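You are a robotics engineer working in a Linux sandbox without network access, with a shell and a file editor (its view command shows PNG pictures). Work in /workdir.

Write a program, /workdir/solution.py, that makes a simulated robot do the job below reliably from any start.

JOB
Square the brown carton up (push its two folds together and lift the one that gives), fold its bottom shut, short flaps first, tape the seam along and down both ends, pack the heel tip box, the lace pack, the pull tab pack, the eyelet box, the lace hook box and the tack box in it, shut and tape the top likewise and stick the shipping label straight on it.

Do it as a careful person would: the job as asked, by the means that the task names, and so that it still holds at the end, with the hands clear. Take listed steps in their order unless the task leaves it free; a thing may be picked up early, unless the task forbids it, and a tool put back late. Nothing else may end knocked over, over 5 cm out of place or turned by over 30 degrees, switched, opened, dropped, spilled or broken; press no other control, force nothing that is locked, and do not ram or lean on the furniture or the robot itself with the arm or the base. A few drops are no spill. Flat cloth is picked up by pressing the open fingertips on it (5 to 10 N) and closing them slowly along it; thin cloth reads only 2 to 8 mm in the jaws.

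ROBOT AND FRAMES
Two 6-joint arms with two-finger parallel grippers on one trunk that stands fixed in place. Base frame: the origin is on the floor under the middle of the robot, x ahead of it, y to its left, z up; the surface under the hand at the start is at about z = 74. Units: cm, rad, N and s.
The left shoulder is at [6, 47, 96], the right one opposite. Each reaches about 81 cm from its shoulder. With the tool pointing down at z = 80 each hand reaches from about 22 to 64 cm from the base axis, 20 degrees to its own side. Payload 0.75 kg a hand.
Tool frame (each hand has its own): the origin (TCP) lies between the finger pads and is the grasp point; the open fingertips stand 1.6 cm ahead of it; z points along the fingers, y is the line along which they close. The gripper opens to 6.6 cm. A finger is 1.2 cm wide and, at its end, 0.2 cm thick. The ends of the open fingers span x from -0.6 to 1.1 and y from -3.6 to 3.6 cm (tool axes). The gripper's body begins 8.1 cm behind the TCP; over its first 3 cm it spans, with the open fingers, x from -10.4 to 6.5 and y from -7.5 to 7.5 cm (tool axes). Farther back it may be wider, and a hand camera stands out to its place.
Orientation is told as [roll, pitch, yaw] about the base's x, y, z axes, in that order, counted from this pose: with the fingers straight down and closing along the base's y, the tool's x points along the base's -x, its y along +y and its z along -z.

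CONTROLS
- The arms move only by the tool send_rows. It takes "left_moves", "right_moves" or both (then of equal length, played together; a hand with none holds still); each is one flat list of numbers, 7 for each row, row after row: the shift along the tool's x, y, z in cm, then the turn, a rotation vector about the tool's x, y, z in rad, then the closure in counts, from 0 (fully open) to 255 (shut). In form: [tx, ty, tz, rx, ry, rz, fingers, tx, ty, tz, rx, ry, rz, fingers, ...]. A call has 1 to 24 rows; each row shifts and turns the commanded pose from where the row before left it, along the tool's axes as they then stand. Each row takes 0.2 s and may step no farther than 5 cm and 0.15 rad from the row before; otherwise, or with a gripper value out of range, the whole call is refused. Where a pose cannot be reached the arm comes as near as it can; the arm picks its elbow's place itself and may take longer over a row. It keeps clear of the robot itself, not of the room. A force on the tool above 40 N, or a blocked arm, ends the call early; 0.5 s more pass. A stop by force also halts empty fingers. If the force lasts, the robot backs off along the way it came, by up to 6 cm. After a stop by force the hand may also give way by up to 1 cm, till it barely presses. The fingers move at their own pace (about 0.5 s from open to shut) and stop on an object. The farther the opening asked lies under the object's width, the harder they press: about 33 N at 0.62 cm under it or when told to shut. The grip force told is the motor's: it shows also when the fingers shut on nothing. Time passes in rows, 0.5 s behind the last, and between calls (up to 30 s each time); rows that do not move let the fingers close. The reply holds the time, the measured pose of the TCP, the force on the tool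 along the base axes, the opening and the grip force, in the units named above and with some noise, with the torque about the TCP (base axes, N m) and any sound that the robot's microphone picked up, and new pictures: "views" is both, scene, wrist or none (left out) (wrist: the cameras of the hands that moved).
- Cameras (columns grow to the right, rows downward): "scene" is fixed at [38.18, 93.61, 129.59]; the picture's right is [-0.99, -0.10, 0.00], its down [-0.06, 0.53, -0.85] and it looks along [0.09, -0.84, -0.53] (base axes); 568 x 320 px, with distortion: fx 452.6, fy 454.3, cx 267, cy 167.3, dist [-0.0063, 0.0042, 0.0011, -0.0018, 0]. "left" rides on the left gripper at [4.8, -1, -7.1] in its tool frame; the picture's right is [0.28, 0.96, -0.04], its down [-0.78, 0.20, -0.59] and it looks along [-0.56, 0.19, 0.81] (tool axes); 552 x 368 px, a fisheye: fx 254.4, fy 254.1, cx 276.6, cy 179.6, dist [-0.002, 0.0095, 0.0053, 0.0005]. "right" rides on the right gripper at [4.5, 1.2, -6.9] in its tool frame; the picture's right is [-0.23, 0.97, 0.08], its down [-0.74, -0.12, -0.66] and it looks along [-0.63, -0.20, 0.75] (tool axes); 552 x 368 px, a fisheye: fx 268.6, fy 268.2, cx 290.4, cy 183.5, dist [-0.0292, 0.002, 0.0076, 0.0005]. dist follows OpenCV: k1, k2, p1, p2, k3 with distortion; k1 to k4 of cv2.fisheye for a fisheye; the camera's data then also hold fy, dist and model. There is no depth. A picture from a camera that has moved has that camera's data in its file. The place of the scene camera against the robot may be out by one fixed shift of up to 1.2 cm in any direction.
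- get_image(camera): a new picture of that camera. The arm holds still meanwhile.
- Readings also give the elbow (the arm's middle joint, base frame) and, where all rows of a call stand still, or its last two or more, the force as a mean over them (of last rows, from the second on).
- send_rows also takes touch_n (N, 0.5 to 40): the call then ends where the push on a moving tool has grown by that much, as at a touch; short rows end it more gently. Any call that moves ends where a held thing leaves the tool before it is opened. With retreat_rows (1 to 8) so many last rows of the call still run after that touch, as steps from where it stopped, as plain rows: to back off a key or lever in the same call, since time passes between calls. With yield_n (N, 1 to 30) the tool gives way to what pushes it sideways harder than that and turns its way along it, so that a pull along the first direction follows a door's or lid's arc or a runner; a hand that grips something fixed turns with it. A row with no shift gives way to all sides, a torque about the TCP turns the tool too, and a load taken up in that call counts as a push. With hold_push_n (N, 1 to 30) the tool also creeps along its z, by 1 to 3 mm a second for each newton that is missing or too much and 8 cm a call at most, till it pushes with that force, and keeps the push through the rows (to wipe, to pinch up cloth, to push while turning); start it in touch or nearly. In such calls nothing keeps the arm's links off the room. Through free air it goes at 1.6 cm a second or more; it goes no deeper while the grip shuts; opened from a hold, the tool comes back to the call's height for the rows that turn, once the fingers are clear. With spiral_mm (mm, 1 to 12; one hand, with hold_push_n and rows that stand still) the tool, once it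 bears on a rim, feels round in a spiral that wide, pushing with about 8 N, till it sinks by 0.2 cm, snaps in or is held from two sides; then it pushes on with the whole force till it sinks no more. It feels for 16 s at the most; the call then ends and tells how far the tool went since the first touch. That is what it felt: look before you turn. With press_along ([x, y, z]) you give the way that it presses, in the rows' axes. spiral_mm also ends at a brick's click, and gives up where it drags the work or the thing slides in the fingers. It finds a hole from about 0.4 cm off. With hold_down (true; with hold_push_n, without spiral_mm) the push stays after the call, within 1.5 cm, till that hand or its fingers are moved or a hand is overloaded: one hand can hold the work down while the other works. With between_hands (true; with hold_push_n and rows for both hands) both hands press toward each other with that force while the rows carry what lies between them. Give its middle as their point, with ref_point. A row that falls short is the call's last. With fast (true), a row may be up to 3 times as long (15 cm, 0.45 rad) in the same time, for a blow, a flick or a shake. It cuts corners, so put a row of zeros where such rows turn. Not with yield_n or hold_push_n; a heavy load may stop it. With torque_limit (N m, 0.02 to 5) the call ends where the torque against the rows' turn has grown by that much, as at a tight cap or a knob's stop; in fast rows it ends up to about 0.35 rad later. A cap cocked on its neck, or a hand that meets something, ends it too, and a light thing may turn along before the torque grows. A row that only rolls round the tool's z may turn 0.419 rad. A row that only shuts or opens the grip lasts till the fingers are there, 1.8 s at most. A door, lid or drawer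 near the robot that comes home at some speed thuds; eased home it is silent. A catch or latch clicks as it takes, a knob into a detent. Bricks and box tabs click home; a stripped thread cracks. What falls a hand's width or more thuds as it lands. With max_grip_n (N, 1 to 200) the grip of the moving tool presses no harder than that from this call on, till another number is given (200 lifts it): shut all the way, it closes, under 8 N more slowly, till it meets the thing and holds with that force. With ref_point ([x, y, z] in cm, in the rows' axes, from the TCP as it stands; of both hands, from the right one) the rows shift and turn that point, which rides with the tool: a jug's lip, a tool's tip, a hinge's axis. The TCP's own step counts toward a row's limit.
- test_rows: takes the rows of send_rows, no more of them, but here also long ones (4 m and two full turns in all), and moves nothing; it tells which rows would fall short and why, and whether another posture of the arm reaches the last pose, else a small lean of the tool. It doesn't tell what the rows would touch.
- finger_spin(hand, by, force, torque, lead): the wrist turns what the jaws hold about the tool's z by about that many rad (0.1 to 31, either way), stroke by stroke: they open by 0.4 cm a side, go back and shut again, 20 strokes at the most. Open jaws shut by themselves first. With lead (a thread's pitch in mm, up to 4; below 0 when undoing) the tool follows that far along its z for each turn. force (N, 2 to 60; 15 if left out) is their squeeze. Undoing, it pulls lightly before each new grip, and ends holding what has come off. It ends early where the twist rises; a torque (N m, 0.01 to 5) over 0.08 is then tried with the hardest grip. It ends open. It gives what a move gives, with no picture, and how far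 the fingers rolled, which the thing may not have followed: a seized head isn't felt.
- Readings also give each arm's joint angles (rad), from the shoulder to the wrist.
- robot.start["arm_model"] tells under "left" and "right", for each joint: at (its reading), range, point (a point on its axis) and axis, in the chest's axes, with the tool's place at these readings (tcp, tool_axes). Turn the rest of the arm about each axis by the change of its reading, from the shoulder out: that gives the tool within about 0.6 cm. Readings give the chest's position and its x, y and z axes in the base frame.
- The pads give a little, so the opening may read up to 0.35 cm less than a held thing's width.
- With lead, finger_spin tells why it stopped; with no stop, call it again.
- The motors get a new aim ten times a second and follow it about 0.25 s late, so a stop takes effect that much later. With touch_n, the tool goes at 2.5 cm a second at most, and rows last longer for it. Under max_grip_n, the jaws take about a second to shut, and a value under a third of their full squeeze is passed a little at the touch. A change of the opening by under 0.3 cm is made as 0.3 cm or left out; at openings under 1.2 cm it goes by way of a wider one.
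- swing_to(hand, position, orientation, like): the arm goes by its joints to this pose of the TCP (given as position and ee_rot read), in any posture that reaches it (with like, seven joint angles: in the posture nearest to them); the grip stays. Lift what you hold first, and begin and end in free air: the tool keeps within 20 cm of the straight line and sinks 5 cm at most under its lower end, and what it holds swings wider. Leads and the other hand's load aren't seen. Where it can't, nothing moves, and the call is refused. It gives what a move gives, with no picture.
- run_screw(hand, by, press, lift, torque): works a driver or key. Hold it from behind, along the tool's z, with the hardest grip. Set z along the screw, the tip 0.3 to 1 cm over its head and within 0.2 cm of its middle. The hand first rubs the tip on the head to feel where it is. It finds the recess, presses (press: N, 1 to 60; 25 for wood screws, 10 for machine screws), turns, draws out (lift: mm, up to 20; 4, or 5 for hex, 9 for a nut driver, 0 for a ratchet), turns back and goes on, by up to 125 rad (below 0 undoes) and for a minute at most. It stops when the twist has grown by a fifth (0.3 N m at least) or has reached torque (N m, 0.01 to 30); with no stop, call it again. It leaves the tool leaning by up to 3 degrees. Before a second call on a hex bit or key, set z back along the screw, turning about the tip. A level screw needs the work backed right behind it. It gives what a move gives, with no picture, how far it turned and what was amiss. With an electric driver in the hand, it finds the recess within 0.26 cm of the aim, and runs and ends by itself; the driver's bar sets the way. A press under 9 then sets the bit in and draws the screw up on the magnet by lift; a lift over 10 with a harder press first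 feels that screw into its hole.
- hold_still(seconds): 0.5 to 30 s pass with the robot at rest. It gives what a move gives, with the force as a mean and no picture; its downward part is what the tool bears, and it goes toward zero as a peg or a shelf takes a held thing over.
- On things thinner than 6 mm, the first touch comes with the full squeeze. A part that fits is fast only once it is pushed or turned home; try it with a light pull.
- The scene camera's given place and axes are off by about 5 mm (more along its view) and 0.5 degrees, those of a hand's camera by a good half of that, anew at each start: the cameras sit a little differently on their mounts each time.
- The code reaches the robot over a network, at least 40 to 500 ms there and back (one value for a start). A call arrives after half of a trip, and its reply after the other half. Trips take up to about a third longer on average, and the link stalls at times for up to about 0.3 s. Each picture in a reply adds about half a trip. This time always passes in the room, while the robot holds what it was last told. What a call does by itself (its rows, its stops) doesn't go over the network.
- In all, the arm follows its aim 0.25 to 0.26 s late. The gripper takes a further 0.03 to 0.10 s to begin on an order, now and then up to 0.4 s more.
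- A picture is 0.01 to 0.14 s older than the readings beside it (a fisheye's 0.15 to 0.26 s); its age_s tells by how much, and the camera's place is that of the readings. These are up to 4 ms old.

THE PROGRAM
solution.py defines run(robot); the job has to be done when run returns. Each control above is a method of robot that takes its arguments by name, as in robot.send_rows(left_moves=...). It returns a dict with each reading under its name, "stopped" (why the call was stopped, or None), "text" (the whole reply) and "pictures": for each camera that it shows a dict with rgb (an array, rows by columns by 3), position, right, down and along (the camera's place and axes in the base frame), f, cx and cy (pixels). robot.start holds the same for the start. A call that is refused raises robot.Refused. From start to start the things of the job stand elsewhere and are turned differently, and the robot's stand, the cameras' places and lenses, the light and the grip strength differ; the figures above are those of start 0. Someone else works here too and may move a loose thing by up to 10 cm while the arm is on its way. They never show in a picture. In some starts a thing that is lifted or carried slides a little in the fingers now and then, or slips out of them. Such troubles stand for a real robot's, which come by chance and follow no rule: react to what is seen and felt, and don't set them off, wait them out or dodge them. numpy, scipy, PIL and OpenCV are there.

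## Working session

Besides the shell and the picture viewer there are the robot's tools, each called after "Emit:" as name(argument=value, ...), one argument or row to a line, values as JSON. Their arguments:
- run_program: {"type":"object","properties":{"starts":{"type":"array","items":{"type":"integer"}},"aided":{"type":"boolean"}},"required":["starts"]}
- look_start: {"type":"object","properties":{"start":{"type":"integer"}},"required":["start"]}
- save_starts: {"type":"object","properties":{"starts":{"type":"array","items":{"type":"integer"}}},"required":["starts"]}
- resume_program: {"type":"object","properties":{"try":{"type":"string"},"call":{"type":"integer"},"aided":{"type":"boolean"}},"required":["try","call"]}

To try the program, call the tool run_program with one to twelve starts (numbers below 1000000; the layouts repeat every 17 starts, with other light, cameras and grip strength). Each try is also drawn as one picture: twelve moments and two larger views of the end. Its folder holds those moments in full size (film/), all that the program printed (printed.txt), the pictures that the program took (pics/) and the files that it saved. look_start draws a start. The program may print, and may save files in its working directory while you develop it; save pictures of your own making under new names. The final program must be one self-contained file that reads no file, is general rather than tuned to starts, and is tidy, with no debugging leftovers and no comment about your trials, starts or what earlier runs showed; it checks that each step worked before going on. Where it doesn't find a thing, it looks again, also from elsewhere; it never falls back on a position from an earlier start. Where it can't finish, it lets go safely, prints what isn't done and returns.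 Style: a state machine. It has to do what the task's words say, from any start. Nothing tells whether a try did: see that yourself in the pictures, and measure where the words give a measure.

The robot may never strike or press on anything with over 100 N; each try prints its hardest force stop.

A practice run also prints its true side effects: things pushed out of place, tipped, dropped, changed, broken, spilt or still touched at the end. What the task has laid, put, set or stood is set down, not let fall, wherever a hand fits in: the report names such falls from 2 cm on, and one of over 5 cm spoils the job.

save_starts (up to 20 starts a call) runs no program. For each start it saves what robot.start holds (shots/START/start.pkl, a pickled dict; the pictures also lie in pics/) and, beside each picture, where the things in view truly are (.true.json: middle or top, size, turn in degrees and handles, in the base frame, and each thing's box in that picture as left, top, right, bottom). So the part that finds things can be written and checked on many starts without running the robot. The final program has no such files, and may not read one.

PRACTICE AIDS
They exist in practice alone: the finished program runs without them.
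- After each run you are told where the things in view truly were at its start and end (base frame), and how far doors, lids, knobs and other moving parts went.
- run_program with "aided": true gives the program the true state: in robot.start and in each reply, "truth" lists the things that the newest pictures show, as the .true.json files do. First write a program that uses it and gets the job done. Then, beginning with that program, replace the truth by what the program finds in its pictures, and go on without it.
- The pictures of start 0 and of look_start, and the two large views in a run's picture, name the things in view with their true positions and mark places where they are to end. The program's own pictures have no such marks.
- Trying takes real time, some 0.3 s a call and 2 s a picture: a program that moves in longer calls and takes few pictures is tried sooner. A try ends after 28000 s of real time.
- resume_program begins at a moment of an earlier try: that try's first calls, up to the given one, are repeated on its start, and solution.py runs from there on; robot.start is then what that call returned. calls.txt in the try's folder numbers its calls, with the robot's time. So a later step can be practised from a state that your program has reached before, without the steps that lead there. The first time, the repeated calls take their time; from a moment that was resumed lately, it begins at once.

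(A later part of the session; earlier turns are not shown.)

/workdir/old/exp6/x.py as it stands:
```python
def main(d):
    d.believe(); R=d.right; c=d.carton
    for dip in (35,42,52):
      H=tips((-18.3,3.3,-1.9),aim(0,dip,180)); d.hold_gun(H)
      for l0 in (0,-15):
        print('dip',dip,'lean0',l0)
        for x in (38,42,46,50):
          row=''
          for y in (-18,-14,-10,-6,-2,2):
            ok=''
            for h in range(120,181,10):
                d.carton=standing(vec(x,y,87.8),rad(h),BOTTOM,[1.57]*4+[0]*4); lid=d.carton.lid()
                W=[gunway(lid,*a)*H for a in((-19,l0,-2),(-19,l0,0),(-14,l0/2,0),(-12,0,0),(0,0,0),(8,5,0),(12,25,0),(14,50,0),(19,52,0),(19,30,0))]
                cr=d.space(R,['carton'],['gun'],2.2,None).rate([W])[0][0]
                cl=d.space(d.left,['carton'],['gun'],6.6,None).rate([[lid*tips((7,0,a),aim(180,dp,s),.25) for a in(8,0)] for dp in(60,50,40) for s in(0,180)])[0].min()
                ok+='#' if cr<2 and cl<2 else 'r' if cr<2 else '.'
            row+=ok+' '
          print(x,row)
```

```bash
cd /workdir && for d in runs/097_*; do echo $d; sed -n '/== round 1/,$p' $d/out.txt | sed -E 's/([0-9]\.[0-9]{2})[0-9]+/\1/g; s/ +/ /g' | grep -E "^ gun|^!!|FAIL|begin ready" | sed -E 's/begin ready_gun //; s/, \[.*//; s/\] \[[^]]*\]$/]/' | cut -c1-100; done
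```

```text
runs/097_start0
 gun [ 41. -37. 24. 0. 0.] TRUE 24.0 0 [ 0.1 -0.1 -0.2]
 gun [ 40. -43. 63. 0. 0.] TRUE 63.0 0 [ 0.2 -0.2 -0.2]
 gun [ 38. -34. 14. 0. 0.] TRUE 14.0 0 [ 0.1 -0.1 -0.2]
runs/097_start1
 gun [ 47. -24. 48. 0. 0.] TRUE 49.0 0 [-0.3 0. -0.3]
 gun [ 48. -29. 49. 0. 0.] TRUE 50.0 0 [-0.4 0. -0.3]
 gun [ 48. -26. 52. 0. 0.] TRUE 53.0 0 [-0.3 0. -0.2]
runs/097_start13
 gun [ 43. -47. 4. 0. 0.] TRUE 4.0 0 [ 0.2 0. -0.1]
 gun [ 37. -51. 9. 0. 0.] TRUE 9.0 0 [ 0.4 -0. -0.1]
 gun [ 38. -28. 46. -7. -179.] TRUE 45.0 171 [ 0.3 -0.2 0.1]
 #134 cost 7.7 choice (0
 gun [ 46. -38. 1. -1. -177.] TRUE 0.0 176 [ 0.3 -0. 0.1]
 #147 cost 8.8 choice (255
 gun [ 47. -45. 10. -22. -90.] TRUE 9.0 90 [ 0.4 -0. 0.1]
 #157 cost 0.4 choice (255
 gun [ 48. -48. -12. 0. 0.] TRUE -12.0 0 [ 0.4 -0. -0.1]
runs/097_start14
 gun [ 51. -33. 1. 0. 0.] TRUE -14.0 0 [ 0.5 -1. -0.1]
FAIL Setback('stopped in row 2 (right hand): the force on the tool passed its limit at 43 N (the rea
runs/097_start2
 gun [ 49. -37. -8. 0. 0.] TRUE -8.0 0 [ 0.3 -0. -0.1]
 gun [ 45. -40. -0. 0. 0.] TRUE 0.0 0 [ 0.3 -0.1 -0.1]
!! #136 tape the tape gun is not to be found [('see_gun', 2432), ('see_gun', 1768), ('search', 1355)
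!! #154 tape the tape gun is not to be found [('see_gun', 2432), ('see_gun', 1768), ('search', 1355)
!! #172 tape the tape gun is not to be found [('see_gun', 2432), ('see_gun', 1768), ('search', 1355)
!! #189 tape the tape gun is not to be found [('see_gun', 2432), ('see_gun', 1768), ('search', 1355)
runs/097_start3
 gun [ 48. -31. -12. 0. 0.] TRUE -12.0 0 [ 0. -0.1 -0.2]
FAIL Setback('stopped in row 15 (right hand): the held thing left the tool; the commanded pose is no
runs/097_start5
 gun [ 57. -38. 32. 0. 0.] TRUE 32.0 0 [0. 0.1 0. ]
 gun [ 57. -44. 26. 0. 0.] TRUE 26.0 0 [0.1 0.1 0. ]
 gun [ 50. -48. 160. -3. -180.] TRUE 160.0 176 [-0.1 0. 0.2]
 #131 cost 4.1 choice (0
 gun [ 51. -36. 72. -4. 180.] TRUE 72.0 176 [-0.1 0.1 0.2]
 #141 cost 3.1 choice (255
 gun [ 55. -37. 56. -22. -90.] TRUE 56.0 90 [-0.1 0.1 0.1]
 #152 cost 0.6 choice (255
 gun [ 58. -35. 44. 0. 0.] TRUE 44.0 0 [-0. 0.1 0. ]
runs/097_start6
 gun [ 43. -29. 85. 0. 0.] TRUE 86.0 0 [-0.4 -0.1 -0.2]
 gun [ 48. -32. 84. 0. 0.] TRUE 84.0 0 [-0.5 -0.2 -0.2]
 gun [ 49. -29. 133. 0. 0.] TRUE 134.0 0 [-0.4 -0.2 -0.2]
runs/097_start8
 gun [ 55. -43. -7. 0. 0.] TRUE -7.0 0 [-0.4 0.2 0.1]
 gun [ 47. -47. 8. 0. 0.] TRUE 8.0 0 [-0.5 0.2 0. ]
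 gun [ 49. -38. -2. 0. 0.] TRUE -2.0 1 [-0.3 0. 0.2]
runs/097_start9
 gun [ 35. -40. 30. 0. 0.] TRUE 30.0 0 [ 0.5 -0.2 -0.1]
 gun [ 36. -48. 38. 0. 0.] TRUE 37.0 0 [ 0.5 -0.1 -0. ]
 gun [ 34. -44. 29. 0. 0.] TRUE 28.0 0 [ 0.5 -0.3 -0.1]
```

```bash
cd /workdir && ls && wc src/*.py && cat mk.sh && cat exp/all.py && cat exp/dev.py
```

```text
calls.py
crop.sh
cv.sh
dry.py
dryall.sh
exp
go.sh
last.sh
log.sh
mk.sh
old
pics
runs
shots
solution.py
src
start0
tmp
v.sh
wet.py
   233   1284   8764 src/a_base.py
   225   1504  10733 src/b_model.py
   184   1078   8818 src/c_motion.py
   119    798   6168 src/d_plan.py
   394   2900  22632 src/e_see.py
   233   1579  12938 src/f_work.py
   332   2379  19990 src/g_fold.py
   635   4056  35266 src/h_job.py
  2355  15578 125309 total
#!/bin/bash
# mk.sh exp/x.py [run_dir call]...
cd /workdir; cat src/[a-h]_*.py exp/dev.py $1 > solution.py; shift
if [ -n "$1" ]; then python3 - "$@" >> solution.py <<'PY'
import pickle,base64,sys
a=sys.argv[1:]
print('RESUME=',[base64.b64encode(pickle.load(open('runs/%s/states.pkl'%d,'rb'))[int(n)]) for d,n in zip(a[::2],a[1::2])])
PY
fi
python3 -c "import ast;ast.parse(open('solution.py').read())"
def main(d): d.run()


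np.set_printoptions(suppress=True, precision=2, linewidth=200)
import traceback, time, pickle, builtins, base64, zlib, sys, copy
def print(*a):
    with open('out.txt','a') as f: builtins.print(*a,file=f)
def enc(o):
    if isinstance(o,dict): return {k:enc(v) for k,v in o.items()}
    if type(o) in (list,tuple): return type(o)(enc(v) for v in o)
    if type(o).__name__ in globals() and hasattr(o,'__dict__'): return {'@':type(o).__name__,'d':enc(o.__dict__)}
    return o
def dec(o):
    if isinstance(o,dict):
        if '@' in o:
            x=object.__new__(globals()[o['@']]); x.__dict__.update(dec(o['d'])); return x
        return {k:dec(v) for k,v in o.items()}
    if type(o) in (list,tuple): return type(o)(dec(v) for v in o)
    return o
class Spy:
    def __init__(s,robot): s._r=robot; s.n=0; s.Refused=robot.Refused; s.start=dict(robot.start); s.hook=None; s.before=None
    def __getattr__(s,name):
        def call(**k):
            if s.before: s.before()
            s.n+=1
            r=getattr(s._r,name)(**k)
            if s.hook: s.hook(name,r)
            return r
        return call
def jac(link,q):
    P=link.frames(q)[2]; J=np.zeros((6,6))
    for i in range(6):
        d=np.zeros(6); d[i]=1e-4; Q=link.frames(q+d)[2]; J[:3,i]=(Q.p-P.p)/1e-4/100; J[3:,i]=turn_of(Q.R@P.R.T)/1e-4
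    return J
def real(a): return a.force+np.linalg.solve(jac(a.link,a.q).T,vec(.25,2.2,1.9,.05,.15,0)*a.drift)[:3]
class Stop(Exception): pass
class Dev(Job):
    until=None
    def __init__(s, robot):
        spy=Spy(robot); s.T={}; s._fresh={}; s._states={}; s._pics=[]; s._calls=[]; s.v={}; s.off=np.zeros(3); s.state=None; s._t=time.time()
        res=globals().get('RESUME')
        if res:
            st=dec(min((pickle.loads(zlib.decompress(base64.b64decode(r))) for r in res),key=lambda q:abs(q['reply']['t']-spy.start.get('t',0))+sum(norm(np.subtract(q['reply'][k],spy.start.get(k,0))) for k in ('left_position','right_position')))); spy.start={**st['reply'],**spy.start}
            spy.start.setdefault('arm_model',{k:{'point':[0,[6,y,0]]} for k,y in zip(SIDES,(47,-47))})
        Job.__init__(s,spy); spy.hook=s.hook
        if res:
            spy.n=st.pop('n'); st.pop('reply'); arms=st.pop('arms'); eyes=st.pop('eyes'); s.__dict__.update(st)
            for k in SIDES: s.arms[k].__dict__.update(arms[k].__dict__)
            for k,e in s.eyes.items(): e.mount,e.cast=eyes[k].mount,eyes[k].cast
            s.survey=getattr(s,s.state)
        else: s.hook('start',spy.start)
    def enter(s,state):
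        s.state=state.__name__; s.snap(); print('== %s #%d t%.0f real%.0f cpu%.0f'%(s.state,s.robot.n,s.reply.get('t',0),time.time()-s._t,time.process_time()))
        if s.until and s.until(): raise Stop()
        return state()
    def report(s,state,e):
        print('!! #%d'%s.robot.n,state.__name__,str(e)[:80],[(f.name,f.lineno) for f in traceback.extract_tb(e.__traceback__)][2:]); s.show('at')
    def begin(s,plan,*g,**k):
        print('   #%d begin %s cost %.1f choice %s'%(s.robot.n,traceback.extract_stack()[-2].name,plan.cost,getattr(plan.choice,'cost',str(plan.choice)[:20])),[a.side[0] for a in plan.ways]); return Job.begin(s,plan,*g,**k)
    def shift(s,plan,there):
        print('   shift to',there.site()*(1,1,57.3)); return Job.shift(s,plan,there)
    def see_carton(s,*o,**k):
        e=s.carton
        try: return Job.see_carton(s,*o,**k)
        finally:
            c=s.carton; t=s.true_carton()
            far=lambda a,b,k: np.abs(np.r_[(a.middle()-b.middle())/.6,wrap(yaw_of(a.pose)-yaw_of(b.pose),math.pi)/.03,(a.corner-b.corner)/.04,(a.upper_folds()-b.upper_folds())/.15]).max()>k
            if far(e,c,3): print('       meant',describe(e))
            print('       seen ',describe(c))
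            if t and far(t,c,1): print('       TRUE ',describe(t))
    def take_stock(s):
        if 'brown carton' in s.T and not s.off.any(): s.off=s.carton.boxes().p[0]-s.T['brown carton']['centre']; print('   off',s.off)
        return Job.take_stock(s)
    def see_grasp(s):
        Job.see_grasp(s); g=s._fresh.get('red tape gun')
        if g: G=(s.right.pose*s.grasp.inv()).inv(); print('       TRUE gun',G(g['centre']+s.off)-(-14.13,5.05,0),G(g['handles'][0]+s.off)-(-23.5,3.3,0))
    def see_gun(s):
        Job.see_gun(s); g=s._fresh.get('red tape gun')
        if s.gun_has_fallen: print('   gun',(gun_site(s.gun)*(1,1,57.3,57.3,57.3)).round(),*(('TRUE',g['yaw'],g.get('tilt'),(s.gun(-14.13,5.05,0)-g['centre']-s.off).round(1),(s.gun(-23.5,3.3,0)-g['handles'][0]-s.off).round(1)) if g else ()))
    def snap(s):
        st={k:v for k,v in s.__dict__.items() if k[0]!='_' and k not in('robot','left','right','reply','views','survey','until','carried')}
        st.update(n=s.robot.n,reply={k:v for k,v in s.reply.items() if k not in('pictures','truth')})
        s._states[s.robot.n]=zlib.compress(pickle.dumps(enc(st)))
    def hook(s,name,r):
        if r.get('truth') and r.get('pictures'):
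            for t in r['truth']: s.T[t['name']]=t; s._fresh[t['name']]=t
        for c,p in (r.get('pictures') or {}).items():
            p=dict(p); p['rgb']=cv2.imencode('.png',np.asarray(p['rgb'],np.uint8))[1].tobytes()
            s._pics.append(dict(n=s.robot.n,cam=c,data=p,truth=r.get('truth'),arms=enc(s.arms),eye=(s.eyes[c].mount,s.eyes[c].cast),carton=copy.deepcopy(enc(s.carton)),table=s.table,things=enc(s.things),taped=set(s.taped),off=s.off,grasp=enc(s.grasp),halves=dict(s.halves),tag=[f.name for f in traceback.extract_stack()[-11:-2]]))
        if name!='get_image':
            if name!='start': s._fresh={}
            s._calls.append((s.robot.n,name,r.get('stopped'),r.get('t'),[f.name for f in traceback.extract_stack()[-8:-4]],{k:(a.link.frames(joints_read(r,k)+a.offsets)[2](0,0,TIP),a.goal(0,0,TIP),r[k+'_contact_force'],r[k+'_width']) for k,a in s.arms.items() if k+'_contact_force' in r}))
            for l in r.get('text','').split('\n'):
                if l and not l.startswith(('t:','left_','right_','chest','truth','pictures','taken')) and 'joints allow' not in l and 'stops so far' not in l: print('   TXT',s.robot.n,l.split(' (the readings')[0].split('; the commanded')[0][:140])
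    def show(s,tag,sides=SIDES):
        for k in sides:
            a=s.arms[k]; m=a.pose; g=a.goal
            print(f"   #{s.robot.n} {tag} {k[0]} tip{m(0,0,TIP).round(1)} e{m.p-g.p} F{a.force.round()} w{a.width}")
    def pic(s,*cams):
        for c in cams: s.robot.get_image(camera=c)
    def true_carton(s):
        return true_carton(s._fresh,s.T,s.off,s.carton)
    def note(s,tag,cams=('scene',),sides=SIDES):
        s.show(tag,sides); s.pic(*cams); c=s.true_carton()
        if c: print('    TRUE',describe(c))
    def why(s,arm,way,**room):
        sp=s.space(arm,**room); q=arm.link.solve(np.array([a.p for a in way]),np.array([a.R for a in way])); q=np.unwrap(q,axis=1)
        print(arm.side,'cost',sp.rate([way])[0],'stretch',arm.link.span(q[0]).round())
        for k in (0,1): print('   slack',arm.link.slack(q[k]-arm.offsets),'bend',q[k,:,4].round(1))
        print('   free',sp.clearance(q[0]).round(1))
    def save(s):
        s.snap()
        pickle.dump(s._pics,open('pics.pkl','wb')); pickle.dump(s._calls,open('calls.pkl','wb')); pickle.dump(s._states,open('states.pkl','wb'))
WALLS=('front','right','back','left')
PARTS=['brown carton']+['brown carton %s wall'%w for w in WALLS[1:]]+['brown carton %s %s flap'%(w,e) for e in('bottom','top') for w in WALLS]
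def describe(c):
    return "(%.1f %.1f %.1f) yaw %.1f up %.2f corner %.1f"%(*c.middle(),math.degrees(yaw_of(c.pose)),c.pose.R[2,2],math.degrees(c.corner))+f" {np.degrees(c.upper_folds()).round().astype(int)}"
def true_carton(F,T,shift,prior=None):
    corner=prior.corner if prior else rad(2)
    for k in (1,2,3):
        if PARTS[k] in F: corner=rad(F[PARTS[k]]['now'] if k!=2 else 180-F[PARTS[k]]['now'])
    c=Carton(Pose(),corner,[rad(T[n]['now']) if n in T else 0 for n in PARTS[4:]]); B=c.boxes(); a=[];b=[]
    for k,n in enumerate(PARTS):
        if n in F:
            a.append(B.p[k]); b.append(F[n]['centre']+shift)
            if k>=4: a.append(flap_frame(wall_frames(c.pose,corner)[k%4],k%4,BOTTOM if k<8 else TOP,0).p); b.append(F[n]['pivot']+shift)
    if len(a)<3: return None
    a=np.array(a); b=np.array(b)
    if np.linalg.svd(a-a.mean(0))[1][1]<2: return None
    R=Rotation.align_vectors(b-b.mean(0),a-a.mean(0))[0].as_matrix(); c.pose=Pose(b.mean(0)-R@a.mean(0),R)
    return c
def run(robot):
    d=Dev(robot)
    try: main(d)
    except Stop: pass
    except Exception:
        e=sys.exc_info(); print('FAIL',repr(e[1])[:200],[(f.name,f.lineno) for f in traceback.extract_tb(e[2])][1:])
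    print('END #%d t%.0f real%.0f'%(d.robot.n,d.reply.get('t',0),time.time()-d._t)); d.save()
def gunchk(s,tag,cams=('scene',)):
    s.pic(*cams); c=s.true_carton(); lid=s.carton.lid(); L=lid.inv(); R=s.right
    G=L*R.pose*s.grasp.inv(); Gg=L*R.goal*s.grasp.inv(); g=s._fresh.get('red tape gun')
    t='#%d %s roller goal%s e%s F%s w%.2f'%(s.robot.n,tag,Gg.p.round(1),(G.p-Gg.p).round(1),(L.R@R.force).round(),R.width)
    if g: t+=' gun%s%s'%((L(g['centre']+s.off)-G(-14.13,5.05,0)).round(1),(L(g['handles'][0]+s.off)-G(-23.5,3.3,0)).round(1))
    if c: t+=' box%s r%s %s'%(L(c.middle()+c.pose.R[:,2]*c.upper_end()*5.25).round(1),np.degrees(L.R@turn_of(c.pose.R@s.carton.pose.R.T)).round(1),np.degrees(c.folds).round().astype(int))
    print(re.sub(' +',' ',t+' L e%s'%(L.R@(s.left.pose.p-s.left.goal.p)).round(1)))
```

```bash
cd /workdir && cat src/a_base.py src/b_model.py
```

```text
import itertools
import math
import re
import numpy as np
import cv2
from scipy.linalg import block_diag
from scipy.spatial.transform import Rotation

UP = np.array([0.0, 0.0, 1.0])
FINGERS_DOWN = np.diag([-1.0, 1.0, -1.0])
SIDES = ("left", "right")
rad = math.radians


def vec(*a):
    return np.array(a, float)


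def unit(v):
    v = np.asarray(v, float)
    return v / (np.linalg.norm(v, axis=-1, keepdims=True) + 1e-12)


def norm(v):
    return float(np.linalg.norm(v))


def wrap(a, period=2 * math.pi):
    return (a + period / 2) % period - period / 2


def turn(v):
    return cv2.Rodrigues(np.asarray(v, float).reshape(3))[0]


def turn_of(R):
    return Rotation.from_matrix(R).as_rotvec()


def rx(a):
    c, s = math.cos(a), math.sin(a)
    return np.array([[1, 0, 0], [0, c, -s], [0, s, c]])


def ry(a):
    c, s = math.cos(a), math.sin(a)
    return np.array([[c, 0, s], [0, 1, 0], [-s, 0, c]])


def rz(a):
    c, s = math.cos(a), math.sin(a)
    return np.array([[c, -s, 0], [s, c, 0], [0, 0, 1]])


def aim(heading, dip, spin=0.0):
    """Tool axes with the fingers toward a heading, dipped below level and spun about themselves (degrees)."""
    return rz(rad(heading)) @ ry(rad(90 + dip)) @ rz(rad(spin))


def axes(z, x=None, y=None):
    """Tool axes from the way the fingers point and a hint for x or y."""
    z = unit(z)
    if x is None:
        x = np.cross(y, z)
    x = unit(x - z * np.dot(x, z))
    return np.column_stack([x, np.cross(z, x), z])


class Pose:
    def __init__(self, p=(0, 0, 0), R=None):
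        self.p = np.array(p, float)
        self.R = np.eye(3) if R is None else np.array(R, float)

    def __mul__(self, other):
        return Pose(self.p + self.R @ other.p, self.R @ other.R)

    def __call__(self, *points):
        points = points[0] if len(points) == 1 else points
        return np.asarray(points, float) @ self.R.T + self.p

    def inv(self):
        return Pose(-self.R.T @ self.p, self.R.T)

    def moved(self, shift):
        return Pose(self.p + shift, self.R)

    def ahead(self, d):
        return self.moved(self.R[:, 2] * d)

    def toward(self, other, s):
        return Pose(self.p + s * (other.p - self.p), self.R @ turn(s * turn_of(self.R.T @ other.R)))

    def __repr__(self):
        return "%s z%s x%s" % (np.round(self.p, 2), np.round(self.R[:, 2], 3), np.round(self.R[:, 0], 3))


def yaw_of(pose):
    return math.atan2(pose.R[1, 0], pose.R[0, 0])


class Camera:
    """A picture with its lens and its place."""

    def __init__(self, data):
        self.rgb = np.ascontiguousarray(np.asarray(data["rgb"], np.uint8))
        self.h, self.w = self.rgb.shape[:2]
        u, _, vt = np.linalg.svd(np.column_stack([data["right"], data["down"], data["along"]]))
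        self.pose = Pose(data["position"], u @ vt)
        self.f = vec(data["f"], data.get("fy", data["f"]))
        self.c = vec(data["cx"], data["cy"])
        self.k = np.r_[np.asarray(data.get("dist", ()), float), np.zeros(5)]
        self.fisheye = data.get("model") == "fisheye"

    def pixels_of(self, q):
        k = self.k
        if self.fisheye:
            r = np.hypot(q[..., 0], q[..., 1]) + 1e-9
            t = np.arctan2(r, q[..., 2])
            s = np.minimum(t, 1.4) ** 2
            d = t * (1 + s * (k[0] + s * (k[1] + s * (k[2] + s * k[3]))))
            return q[..., :2] * (d / r)[..., None] * self.f + self.c
        z = np.maximum(q[..., 2], 1e-3)
        x, y = q[..., 0] / z, q[..., 1] / z
        s = np.minimum(x * x + y * y, 2.0)
        g = 1 + s * (k[0] + s * (k[1] + s * k[4]))
        u = x * g + 2 * k[2] * x * y + k[3] * (s + 2 * x * x)
        v = y * g + k[2] * (s + 2 * y * y) + 2 * k[3] * x * y
        return np.stack([u, v], -1) * self.f + self.c

    def project(self, points):
        return self.pixels_of((np.asarray(points, float) - self.pose.p) @ self.pose.R)

    def rays(self, pixels):
        m = (np.asarray(pixels, float) - self.c) / self.f
        k = self.k
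        if self.fisheye:
            d = np.linalg.norm(m, axis=-1) + 1e-9
            t = d.copy()
            for _ in range(8):
                s = np.minimum(t, 1.4) ** 2
                t = d / (1 + s * (k[0] + s * (k[1] + s * (k[2] + s * k[3]))))
            q = np.concatenate([m * (np.sin(t) / d)[..., None], np.cos(t)[..., None]], -1)
        else:
            q = np.concatenate([m, np.ones_like(m[..., :1])], -1)
            for _ in range(5):
                q[..., :2] += m - (self.pixels_of(q) - self.c) / self.f
        return unit(q) @ self.pose.R.T

    def on_level(self, pixels, z):
        d = self.rays(pixels)
        return self.pose.p + d * ((z - self.pose.p[2]) / np.minimum(d[..., 2:], -1e-3))


def spins(angles, axis):
    """Turns about the y (1) or z (2) axis, one for each angle."""
    c, s = np.cos(angles), np.sin(angles)
    i, j = (axis + 1) % 3, (axis + 2) % 3
    R = np.zeros(np.shape(angles) + (3, 3))
    R[..., axis, axis], R[..., i, i], R[..., j, j], R[..., i, j], R[..., j, i] = 1, c, c, -s, s
    return R


class Linkage:
    """Joint angles of one arm for tool poses, and the other way round."""
    UPPER, FORE, HAND, CRANK = 30.58, 30.0, 19.97, 0.196
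    LOW = vec(-3.054, -1.815, 0.035, -3.054, -1.833, -3.054)
    HIGH = vec(3.054, 1.222, 3.107, 3.054, 2.199, 3.054)

    def __init__(self, side, shoulder):
        self.sign = 1.0 if side == "right" else -1.0
        self.shoulder = np.array(shoulder, float)

    def span(self, q):
        """How far the wrist is from the shoulder."""
        return (self.UPPER + self.FORE) * np.cos((q[..., 2] - self.CRANK) / 2)

    def solve(self, p, R):
        """Both postures (wrist bent one way or the other) for each of the poses."""
        w = p - self.HAND * R[..., 2] - self.shoulder
        d = np.clip(np.linalg.norm(w, axis=-1), 1, self.UPPER + self.FORE - 1e-6)
        az = np.arctan2(w[..., 1], w[..., 0])
        line = np.arctan2(np.hypot(w[..., 0], w[..., 1]), w[..., 2])
        upper = line - np.arccos((self.UPPER ** 2 + d * d - self.FORE ** 2) / (2 * self.UPPER * d))
        fore = line + np.arccos((self.FORE ** 2 + d * d - self.UPPER ** 2) / (2 * self.FORE * d))
        m = np.swapaxes(spins(az, 2) @ spins(fore, 1), -1, -2) @ R
        bend = np.arccos(np.clip(m[..., 2, 2], -1, 1))
        roll, spin = np.arctan2(m[..., 1, 2], m[..., 0, 2]), np.arctan2(m[..., 2, 1], -m[..., 2, 0])
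        s, lift = self.sign, upper - self.CRANK
        return np.array([np.stack([s * az, lift, fore - lift, s * wrap(roll + flip), way * bend, s * wrap(spin + flip)], -1)
                         for way, flip in ((1, 0), (-1, math.pi))])

    def sweep(self, q):
        """Elbow, wrist and tool axes for each of the postures."""
        s = self.sign
        a = spins(s * q[..., 0], 2)
        elbow = self.shoulder + (a @ spins(q[..., 1] + self.CRANK, 1))[..., 2] * self.UPPER
        f = a @ spins(q[..., 1] + q[..., 2], 1)
        return elbow, elbow + f[..., 2] * self.FORE, f @ spins(s * q[..., 3], 2) @ spins(q[..., 4], 1) @ spins(s * q[..., 5], 2)

    def postures(self, pose):
        return self.solve(pose.p, pose.R)

    def frames(self, q):
        elbow, wrist, R = self.sweep(q)
        return elbow, wrist, Pose(wrist + R[:, 2] * self.HAND, R)

    def nearest(self, pose, q):
        """The posture for this pose that follows on from q."""
        return min(q + wrap(self.postures(pose) - q), key=lambda c: np.abs(c - q).sum())

    def slack(self, q):
        """How far the nearest joint is from its stop; the stretched elbow counts as one."""
        return np.minimum(np.minimum(q - self.LOW, self.HIGH - q).min(-1), (q[..., 2] - self.CRANK - 0.25) / 2)

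    def weight(self, q, carried=(0, (0, 0, 0))):
        """Torque of the arm's own weight, and of a mass at a place in the hand, about each joint, N m."""
        s = self.sign
        elbow, wrist, tool = self.frames(q)
        a = rz(s * q[0])
        f = a @ ry(q[1] + q[2])
        axis = np.array([s * UP, a[:, 1], a[:, 1], s * f[:, 2], (f @ rz(s * q[3]))[:, 1], s * tool.R[:, 2]])
        pivot = np.array([self.shoulder, self.shoulder, elbow, wrist, wrist, wrist])
        torque = np.zeros(6)
        for last, mass, p in ((1, 0.8, self.shoulder + (elbow - self.shoulder) * 0.68), (2, 0.5, elbow + (wrist - elbow) * 0.35),
                              (3, 0.41, elbow + (wrist - elbow) * 0.84), (4, 0.115, tool(0, 0, -15.3)), (5, 0.59, tool(-2.4, 0, -9.5)),
                              (5, carried[0], tool(carried[1]))):
            arm = p - pivot[:last + 1]
            torque[:last + 1] += 0.0981 * mass * (axis[:last + 1, 1] * arm[:, 0] - axis[:last + 1, 0] * arm[:, 1])
        return torque


def joints_read(reply, side):
    return np.delete(np.array(reply[side + "_joint angles"], float), 2)


class Boxes:
    """A thing made of boxes, each given as (pose, half sizes)."""
    CORNERS = np.array([[x, y, z] for x in (-1, 1) for y in (-1, 1) for z in (-1, 1)], float)

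    def __init__(self, parts):
        self.parts = list(parts)
        self.p = np.array([a.p for a, _ in self.parts])
        self.R = np.array([a.R for a, _ in self.parts])
        self.half = np.array([h for _, h in self.parts], float)

    def place(self, index, local):
        return self.p[index] + np.einsum("nij,nj->ni", self.R[index], local)

    def corners(self):
        return self.p[:, None] + np.einsum("bij,bcj->bci", self.R, self.CORNERS * self.half[:, None])

    def depths(self, origin, rays):
        """How far each ray goes before it meets each box."""
        o = np.einsum("bij,bi->bj", self.R, origin - self.p)[:, None]
        d = rays @ self.R
        d[np.abs(d) < 1e-9] = 1e-9
        mid, wide = -o / d, self.half[:, None] / np.abs(d)
        near, far = (mid - wide).max(2), (mid + wide).min(2)
        return np.where((near < far) & (far > 0), near, np.inf)

    def distance(self, points):
        """How far each point is from the nearest box (negative inside)."""
        flat = np.ascontiguousarray(points.reshape(-1, 3).T, np.float32)
        best = np.full(flat.shape[1], 99, np.float32)
        for p, R, half in zip(self.p, self.R, self.half):
            d = np.abs(np.float32(R.T) @ flat - np.float32(R.T @ p)[:, None]) - np.float32(half)[:, None]
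            best = np.minimum(best, np.sqrt((np.maximum(d, 0) ** 2).sum(0)) + np.minimum(d.max(0), 0))
        return best.reshape(points.shape[:-1])

    def contour(self, cam, spacing):
        """Points of the visible contour edges: box, place in it, pixel, outward normal, depth of what lies behind."""
        eye = np.einsum("bij,bi->bj", self.R, cam.pose.p - self.p)
        rows = []
        for b, (e, h) in enumerate(zip(eye, self.half)):
            for k, i, j in ((0, 1, 2), (1, 2, 0), (2, 0, 1)):
                n = int(2 * h[k] / spacing)
                for si, sj in ((-1, -1), (-1, 1), (1, -1), (1, 1)):
                    if n and (si * e[i] > h[i]) != (sj * e[j] > h[j]):
                        row = np.zeros((n, 10))
                        row[:, i], row[:, j] = si * h[i], sj * h[j]
                        row[:, k] = ((np.arange(n) + 0.5) * 2 / n - 1) * h[k]
                        row[:, 3 + k], row[:, 6 + i], row[:, 6 + j], row[:, 9] = 0.02, si * 0.02, sj * 0.02, b
                        rows.append(row)
        rows = np.vstack(rows)
        index, local = rows[:, 9].astype(int), rows[:, :3]
        points = self.place(index, local)
        uv = cam.project(points)
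        normal = unit(cam.project(self.place(index, local + rows[:, 3:6])) - uv)[:, ::-1] * (1, -1)
        normal *= np.sign(((cam.project(self.place(index, local + rows[:, 6:9])) - uv) * normal).sum(1))[:, None]
        away = np.linalg.norm(points - cam.pose.p, axis=1)
        seen = self.depths(cam.pose.p, unit(points - cam.pose.p)).min(0) > away - 0.05
        seen &= (uv > 3).all(1) & (uv < (cam.w - 4, cam.h - 4)).all(1) & ((points - cam.pose.p) @ cam.pose.R[:, 2] > 0.3 * away)
        index, local, uv, normal = index[seen], local[seen], uv[seen], normal[seen]
        behind = self.depths(cam.pose.p, cam.rays(uv + 0.3 * normal)).min(0)
        behind = np.minimum(behind, self.depths(cam.pose.p, cam.rays(uv + 4 * normal)).min(0))
        return index, local, uv, normal, behind - away[seen]


def placed(pose, parts):
    return [(pose * part, half) for part, half in parts]


CARD, LONG, SHORT, FLAP = 0.38, 24.0, 17.0, 8.6
RIM = (5.06, 4.68, 5.06, 4.68)
FRONT, RIGHT, BACK, LEFT = range(4)
BOTTOM, TOP = -1, 1
INSET = (0.38, 0.36)
FLAT, SQUARE = rad(2), rad(90)


def wall_frames(pose, corner=SQUARE):
    """Frames in the middle of the front, right, back and left wall: x along it, y outward, z to the top."""
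    a, b = vec(-LONG / 2, SHORT / 2, 0), vec(LONG / 2, SHORT / 2, 0)
    side = SHORT * vec(math.cos(corner), -math.sin(corner), 0)
    ring = [a, b, b + side, a + side, a]
    frames = []
    for p, q in zip(ring, ring[1:]):
        R = axes(UP, x=q - p)
        frames.append(pose * Pose((p + q) / 2 + R[:, 1] * CARD / 2, R))
    return frames


def flap_frame(wall, k, end, fold):
    """Frame on a flap's crease: x along it, y out of its outer face, z to its free edge."""
    return wall * Pose((0, 0, end * RIM[k]), (np.eye(3) if end == TOP else ry(math.pi)) @ rx(fold))


def carton_boxes(pose, corner=SQUARE, bottom=(0, 0, 0, 0), top=(0, 0, 0, 0)):
    """The four walls, the four bottom flaps and the four top flaps."""
    walls = wall_frames(pose, corner)
    wide = (LONG / 2, SHORT / 2) * 2
    parts = [(walls[k], (wide[k], CARD / 2, RIM[k])) for k in range(4)]
    for end, folds in ((BOTTOM, bottom), (TOP, top)):
        parts += [(flap_frame(walls[k], k, end, folds[k]).ahead(FLAP / 2), (wide[k] - INSET[k % 2], CARD / 2, FLAP / 2))
                  for k in range(4)]
    return Boxes(parts)


def lying(x, y, yaw, table):
    """Pose of the carton when it lies on its front wall; yaw tells the way to its right wall."""
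    return Pose((x, y, table + CARD + SHORT / 2), rz(yaw) @ rx(-math.pi / 2))


class Carton:
    """Where the carton is and how its creases stand."""

    def __init__(self, pose, corner, folds=np.zeros(8)):
        self.pose, self.corner, self.folds = pose, corner, np.array(folds, float)

    def flaps(self, end):
        return self.folds[:4] if end == BOTTOM else self.folds[4:]

    def boxes(self):
        return carton_boxes(self.pose, self.corner, self.flaps(BOTTOM), self.flaps(TOP))

    def middle(self):
        return self.pose(SHORT / 2 * math.cos(self.corner), SHORT / 2 * (1 - math.sin(self.corner)), 0)

    def at(self, x, y, yaw):
        """The same carton with its middle elsewhere; yaw tells the way to its right wall."""
        middle = self.middle()
        return Carton(Pose((x, y, middle[2]), rz(yaw - yaw_of(self.pose))) * self.pose.moved(-middle), self.corner, self.folds)

    def site(self):
        return vec(*self.middle()[:2], yaw_of(self.pose))

    def toward(self, other, s):
        change = other.site() - self.site()
        change[2] = wrap(change[2])
        return Carton(self.pose, self.corner + s * (other.corner - self.corner), self.folds).at(*self.site() + s * change)

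    def is_flat(self):
        return self.corner < rad(5)

    def stands(self):
        return abs(self.pose.R[2, 2]) > 0.7

    def upper_folds(self):
        return self.flaps(self.upper_end())

    def upper_parts(self):
        return list(range(4, 8) if self.upper_end() == BOTTOM else range(8, 12))

    def crease(self, k, fold=0.0):
        return flap_frame(wall_frames(self.pose, self.corner)[k], k, self.upper_end(), fold)

    def upper_end(self):
        return TOP if self.pose.R[2, 2] > 0.7 else BOTTOM

    def lid(self):
        """Frame on the outer face of the upper end when shut: x along the seam toward the robot, y to the right arm."""
        along = self.pose.R[:, 0] * np.sign(self.pose.R[:, 0] @ (-1, 0.4, 0))
        return Pose(self.middle() + UP * (RIM[FRONT] + CARD / 2), axes(UP, x=along))

    def short_toward(self, arm):
        """The short wall on an arm's side."""
        return RIGHT if self.pose.R[1, 0] * arm.link.sign < 0 else LEFT

    def facing(self, x, y):
        """The wall that faces this way in the lid's frame."""
        return int(np.argmax([wall.R[:, 1] @ self.lid().R @ (x, y, 0) for wall in wall_frames(self.pose, self.corner)]))


def standing(table, end):
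    """Pose of the carton with one end up: the bottom, over its open top, or the top, over its shut bottom."""
    return Pose(UP * (table + RIM[FRONT] + CARD / 2)) if end == TOP else Pose(UP * (table + RIM[FRONT] + FLAP), rx(math.pi))


BOARD, LABEL, FEEDER = vec(10.5, 12.3, 0.3), vec(5.8, 3.87, 0.02), vec(5.5, 5.0, 3.75)
LEAFLET = [(Pose(R=ry(rad(30))).ahead(15.5), (0.1, 21.2, 15.5))]
ROLLER, HUB = 1.2, 3.78
ROLL_AXLE, HANDLE = vec(-10.5, 6.05, 0), vec(-23.3, 3.3, 0)
GUN_RED = [(Pose((-22.95, 3.3, 0)), (6.42, 1.0, 1.45))]
GUN_RED += [(Pose(ROLL_AXLE + UP * 2.55, rz(a)), (HUB, 0.268 * HUB, 0.05)) for a in np.arange(6) * math.pi / 6]
GUN_TAPE = [(Pose(ROLL_AXLE, rz(a)), (5.3, 1.42, 2.45)) for a in np.arange(6) * math.pi / 6]
GUN_TAPE += [(Pose((-3.2, 4.6, 0), rz(-0.8)), (5, 0.1, 2.4)), (Pose(R=rz(-0.8)), (ROLLER, ROLLER, 2.4))]
GUN_PLATE = [(Pose((-13.3, 4.0, -2.8)), (5, 3, 0.1)), (Pose((-6, 2.8, -2.8), rz(-0.45)), (4.5, 1.7, 0.1))]
GUN_BALLS = np.array([(0, 0, w, 1.25) for w in (-1.6, 0, 1.6)] + [(-1.7, 1.7, w, 1.2) for w in (-1.6, 0, 1.6)] + [(-4.6, 2.7, 0, 2.8)]
                     + [(*(ROLL_AXLE + rz(a)[:, 0] * 2.8), 2.9) for a in np.arange(6) * math.pi / 3]
                     + [(*(HANDLE + (u, 0, 0)), 1.8) for u in (-4.8, -2.4, 0, 2.4, 4.8)])


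def gun_parts(pose):
    """The tape gun. Its frame sits in the roller: x toward the nose, y to the blade's side, z along the axle."""
    parts = [(Pose(HANDLE), (6.2, 1.1, 1.7)), (Pose((-3.3, 2.6, 0), rz(-0.7)), (5.4, 1.6, 2.7))]
    parts += [(Pose(ROLL_AXLE, rz(a)), (4.9, 2.2, 2.9)) for a in np.arange(4) * math.pi / 4]
    return placed(pose, parts)


def gun_site(pose):
    """Where the gun's roll of tape is, and the gun's yaw, pitch and roll."""
    return np.r_[pose(ROLL_AXLE)[:2], Rotation.from_matrix(pose.R).as_euler("ZYX")]


def gun_on(table, site):
    """Pose of the gun at a site, with its lowest part on the table."""
    pose = Pose((*site[:2], table), rz(site[2]) @ ry(site[3]) @ rx(site[4])) * Pose(-ROLL_AXLE)
    return pose.moved(UP * (table - Boxes(gun_parts(pose)).corners()[..., 2].min()))


FINGER_BALLS = np.array([(0.0, 0.15, 1.25, 0.35), (0.5, 0.15, 1.25, 0.35), (0.25, 0.45, 0.3, 0.8), (-0.5, 0.75, -1.1, 0.8),
                         (0.8, 0.75, -1.1, 0.8), (-0.8, 1.1, -2.6, 1.05), (1.0, 1.1, -2.6, 1.05), (-1.4, 1.4, -4.5, 1.2),
                         (1.3, 1.4, -4.5, 1.2), (-2.2, 1.7, -6.8, 1.35), (1.2, 1.7, -6.8, 1.35)])
FINGER_ENDS = 14


def hand_balls(side, width):
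    """Balls (x, y, z, radius) that fill a gripper, the fingertips first."""
    eye = 1.3 if side == "right" else -1.3
    balls = [(x, s * (y + width / 2), z, r) for x, y, z, r in FINGER_BALLS for s in (-1, 1)]
    balls += [(x, y, -9.4, 1.75) for x in (-1.1, 0.4) for y in np.linspace(-5.9, 5.9, 6)]
    return np.array(balls + [(5.2, eye, -8.4, 1.45), (3.2, eye, -8.8, 0.9), (-8.6, 0, -11.7, 3.1), (-5, 0, -12.3, 1.7),
                             (-1.3, 0, -12.3, 3.1)])


def sample(image, pixels):
    pixels = np.asarray(pixels, np.float32)
    return cv2.remap(image, pixels[..., 0], pixels[..., 1], cv2.INTER_LINEAR, borderMode=cv2.BORDER_REPLICATE)
```

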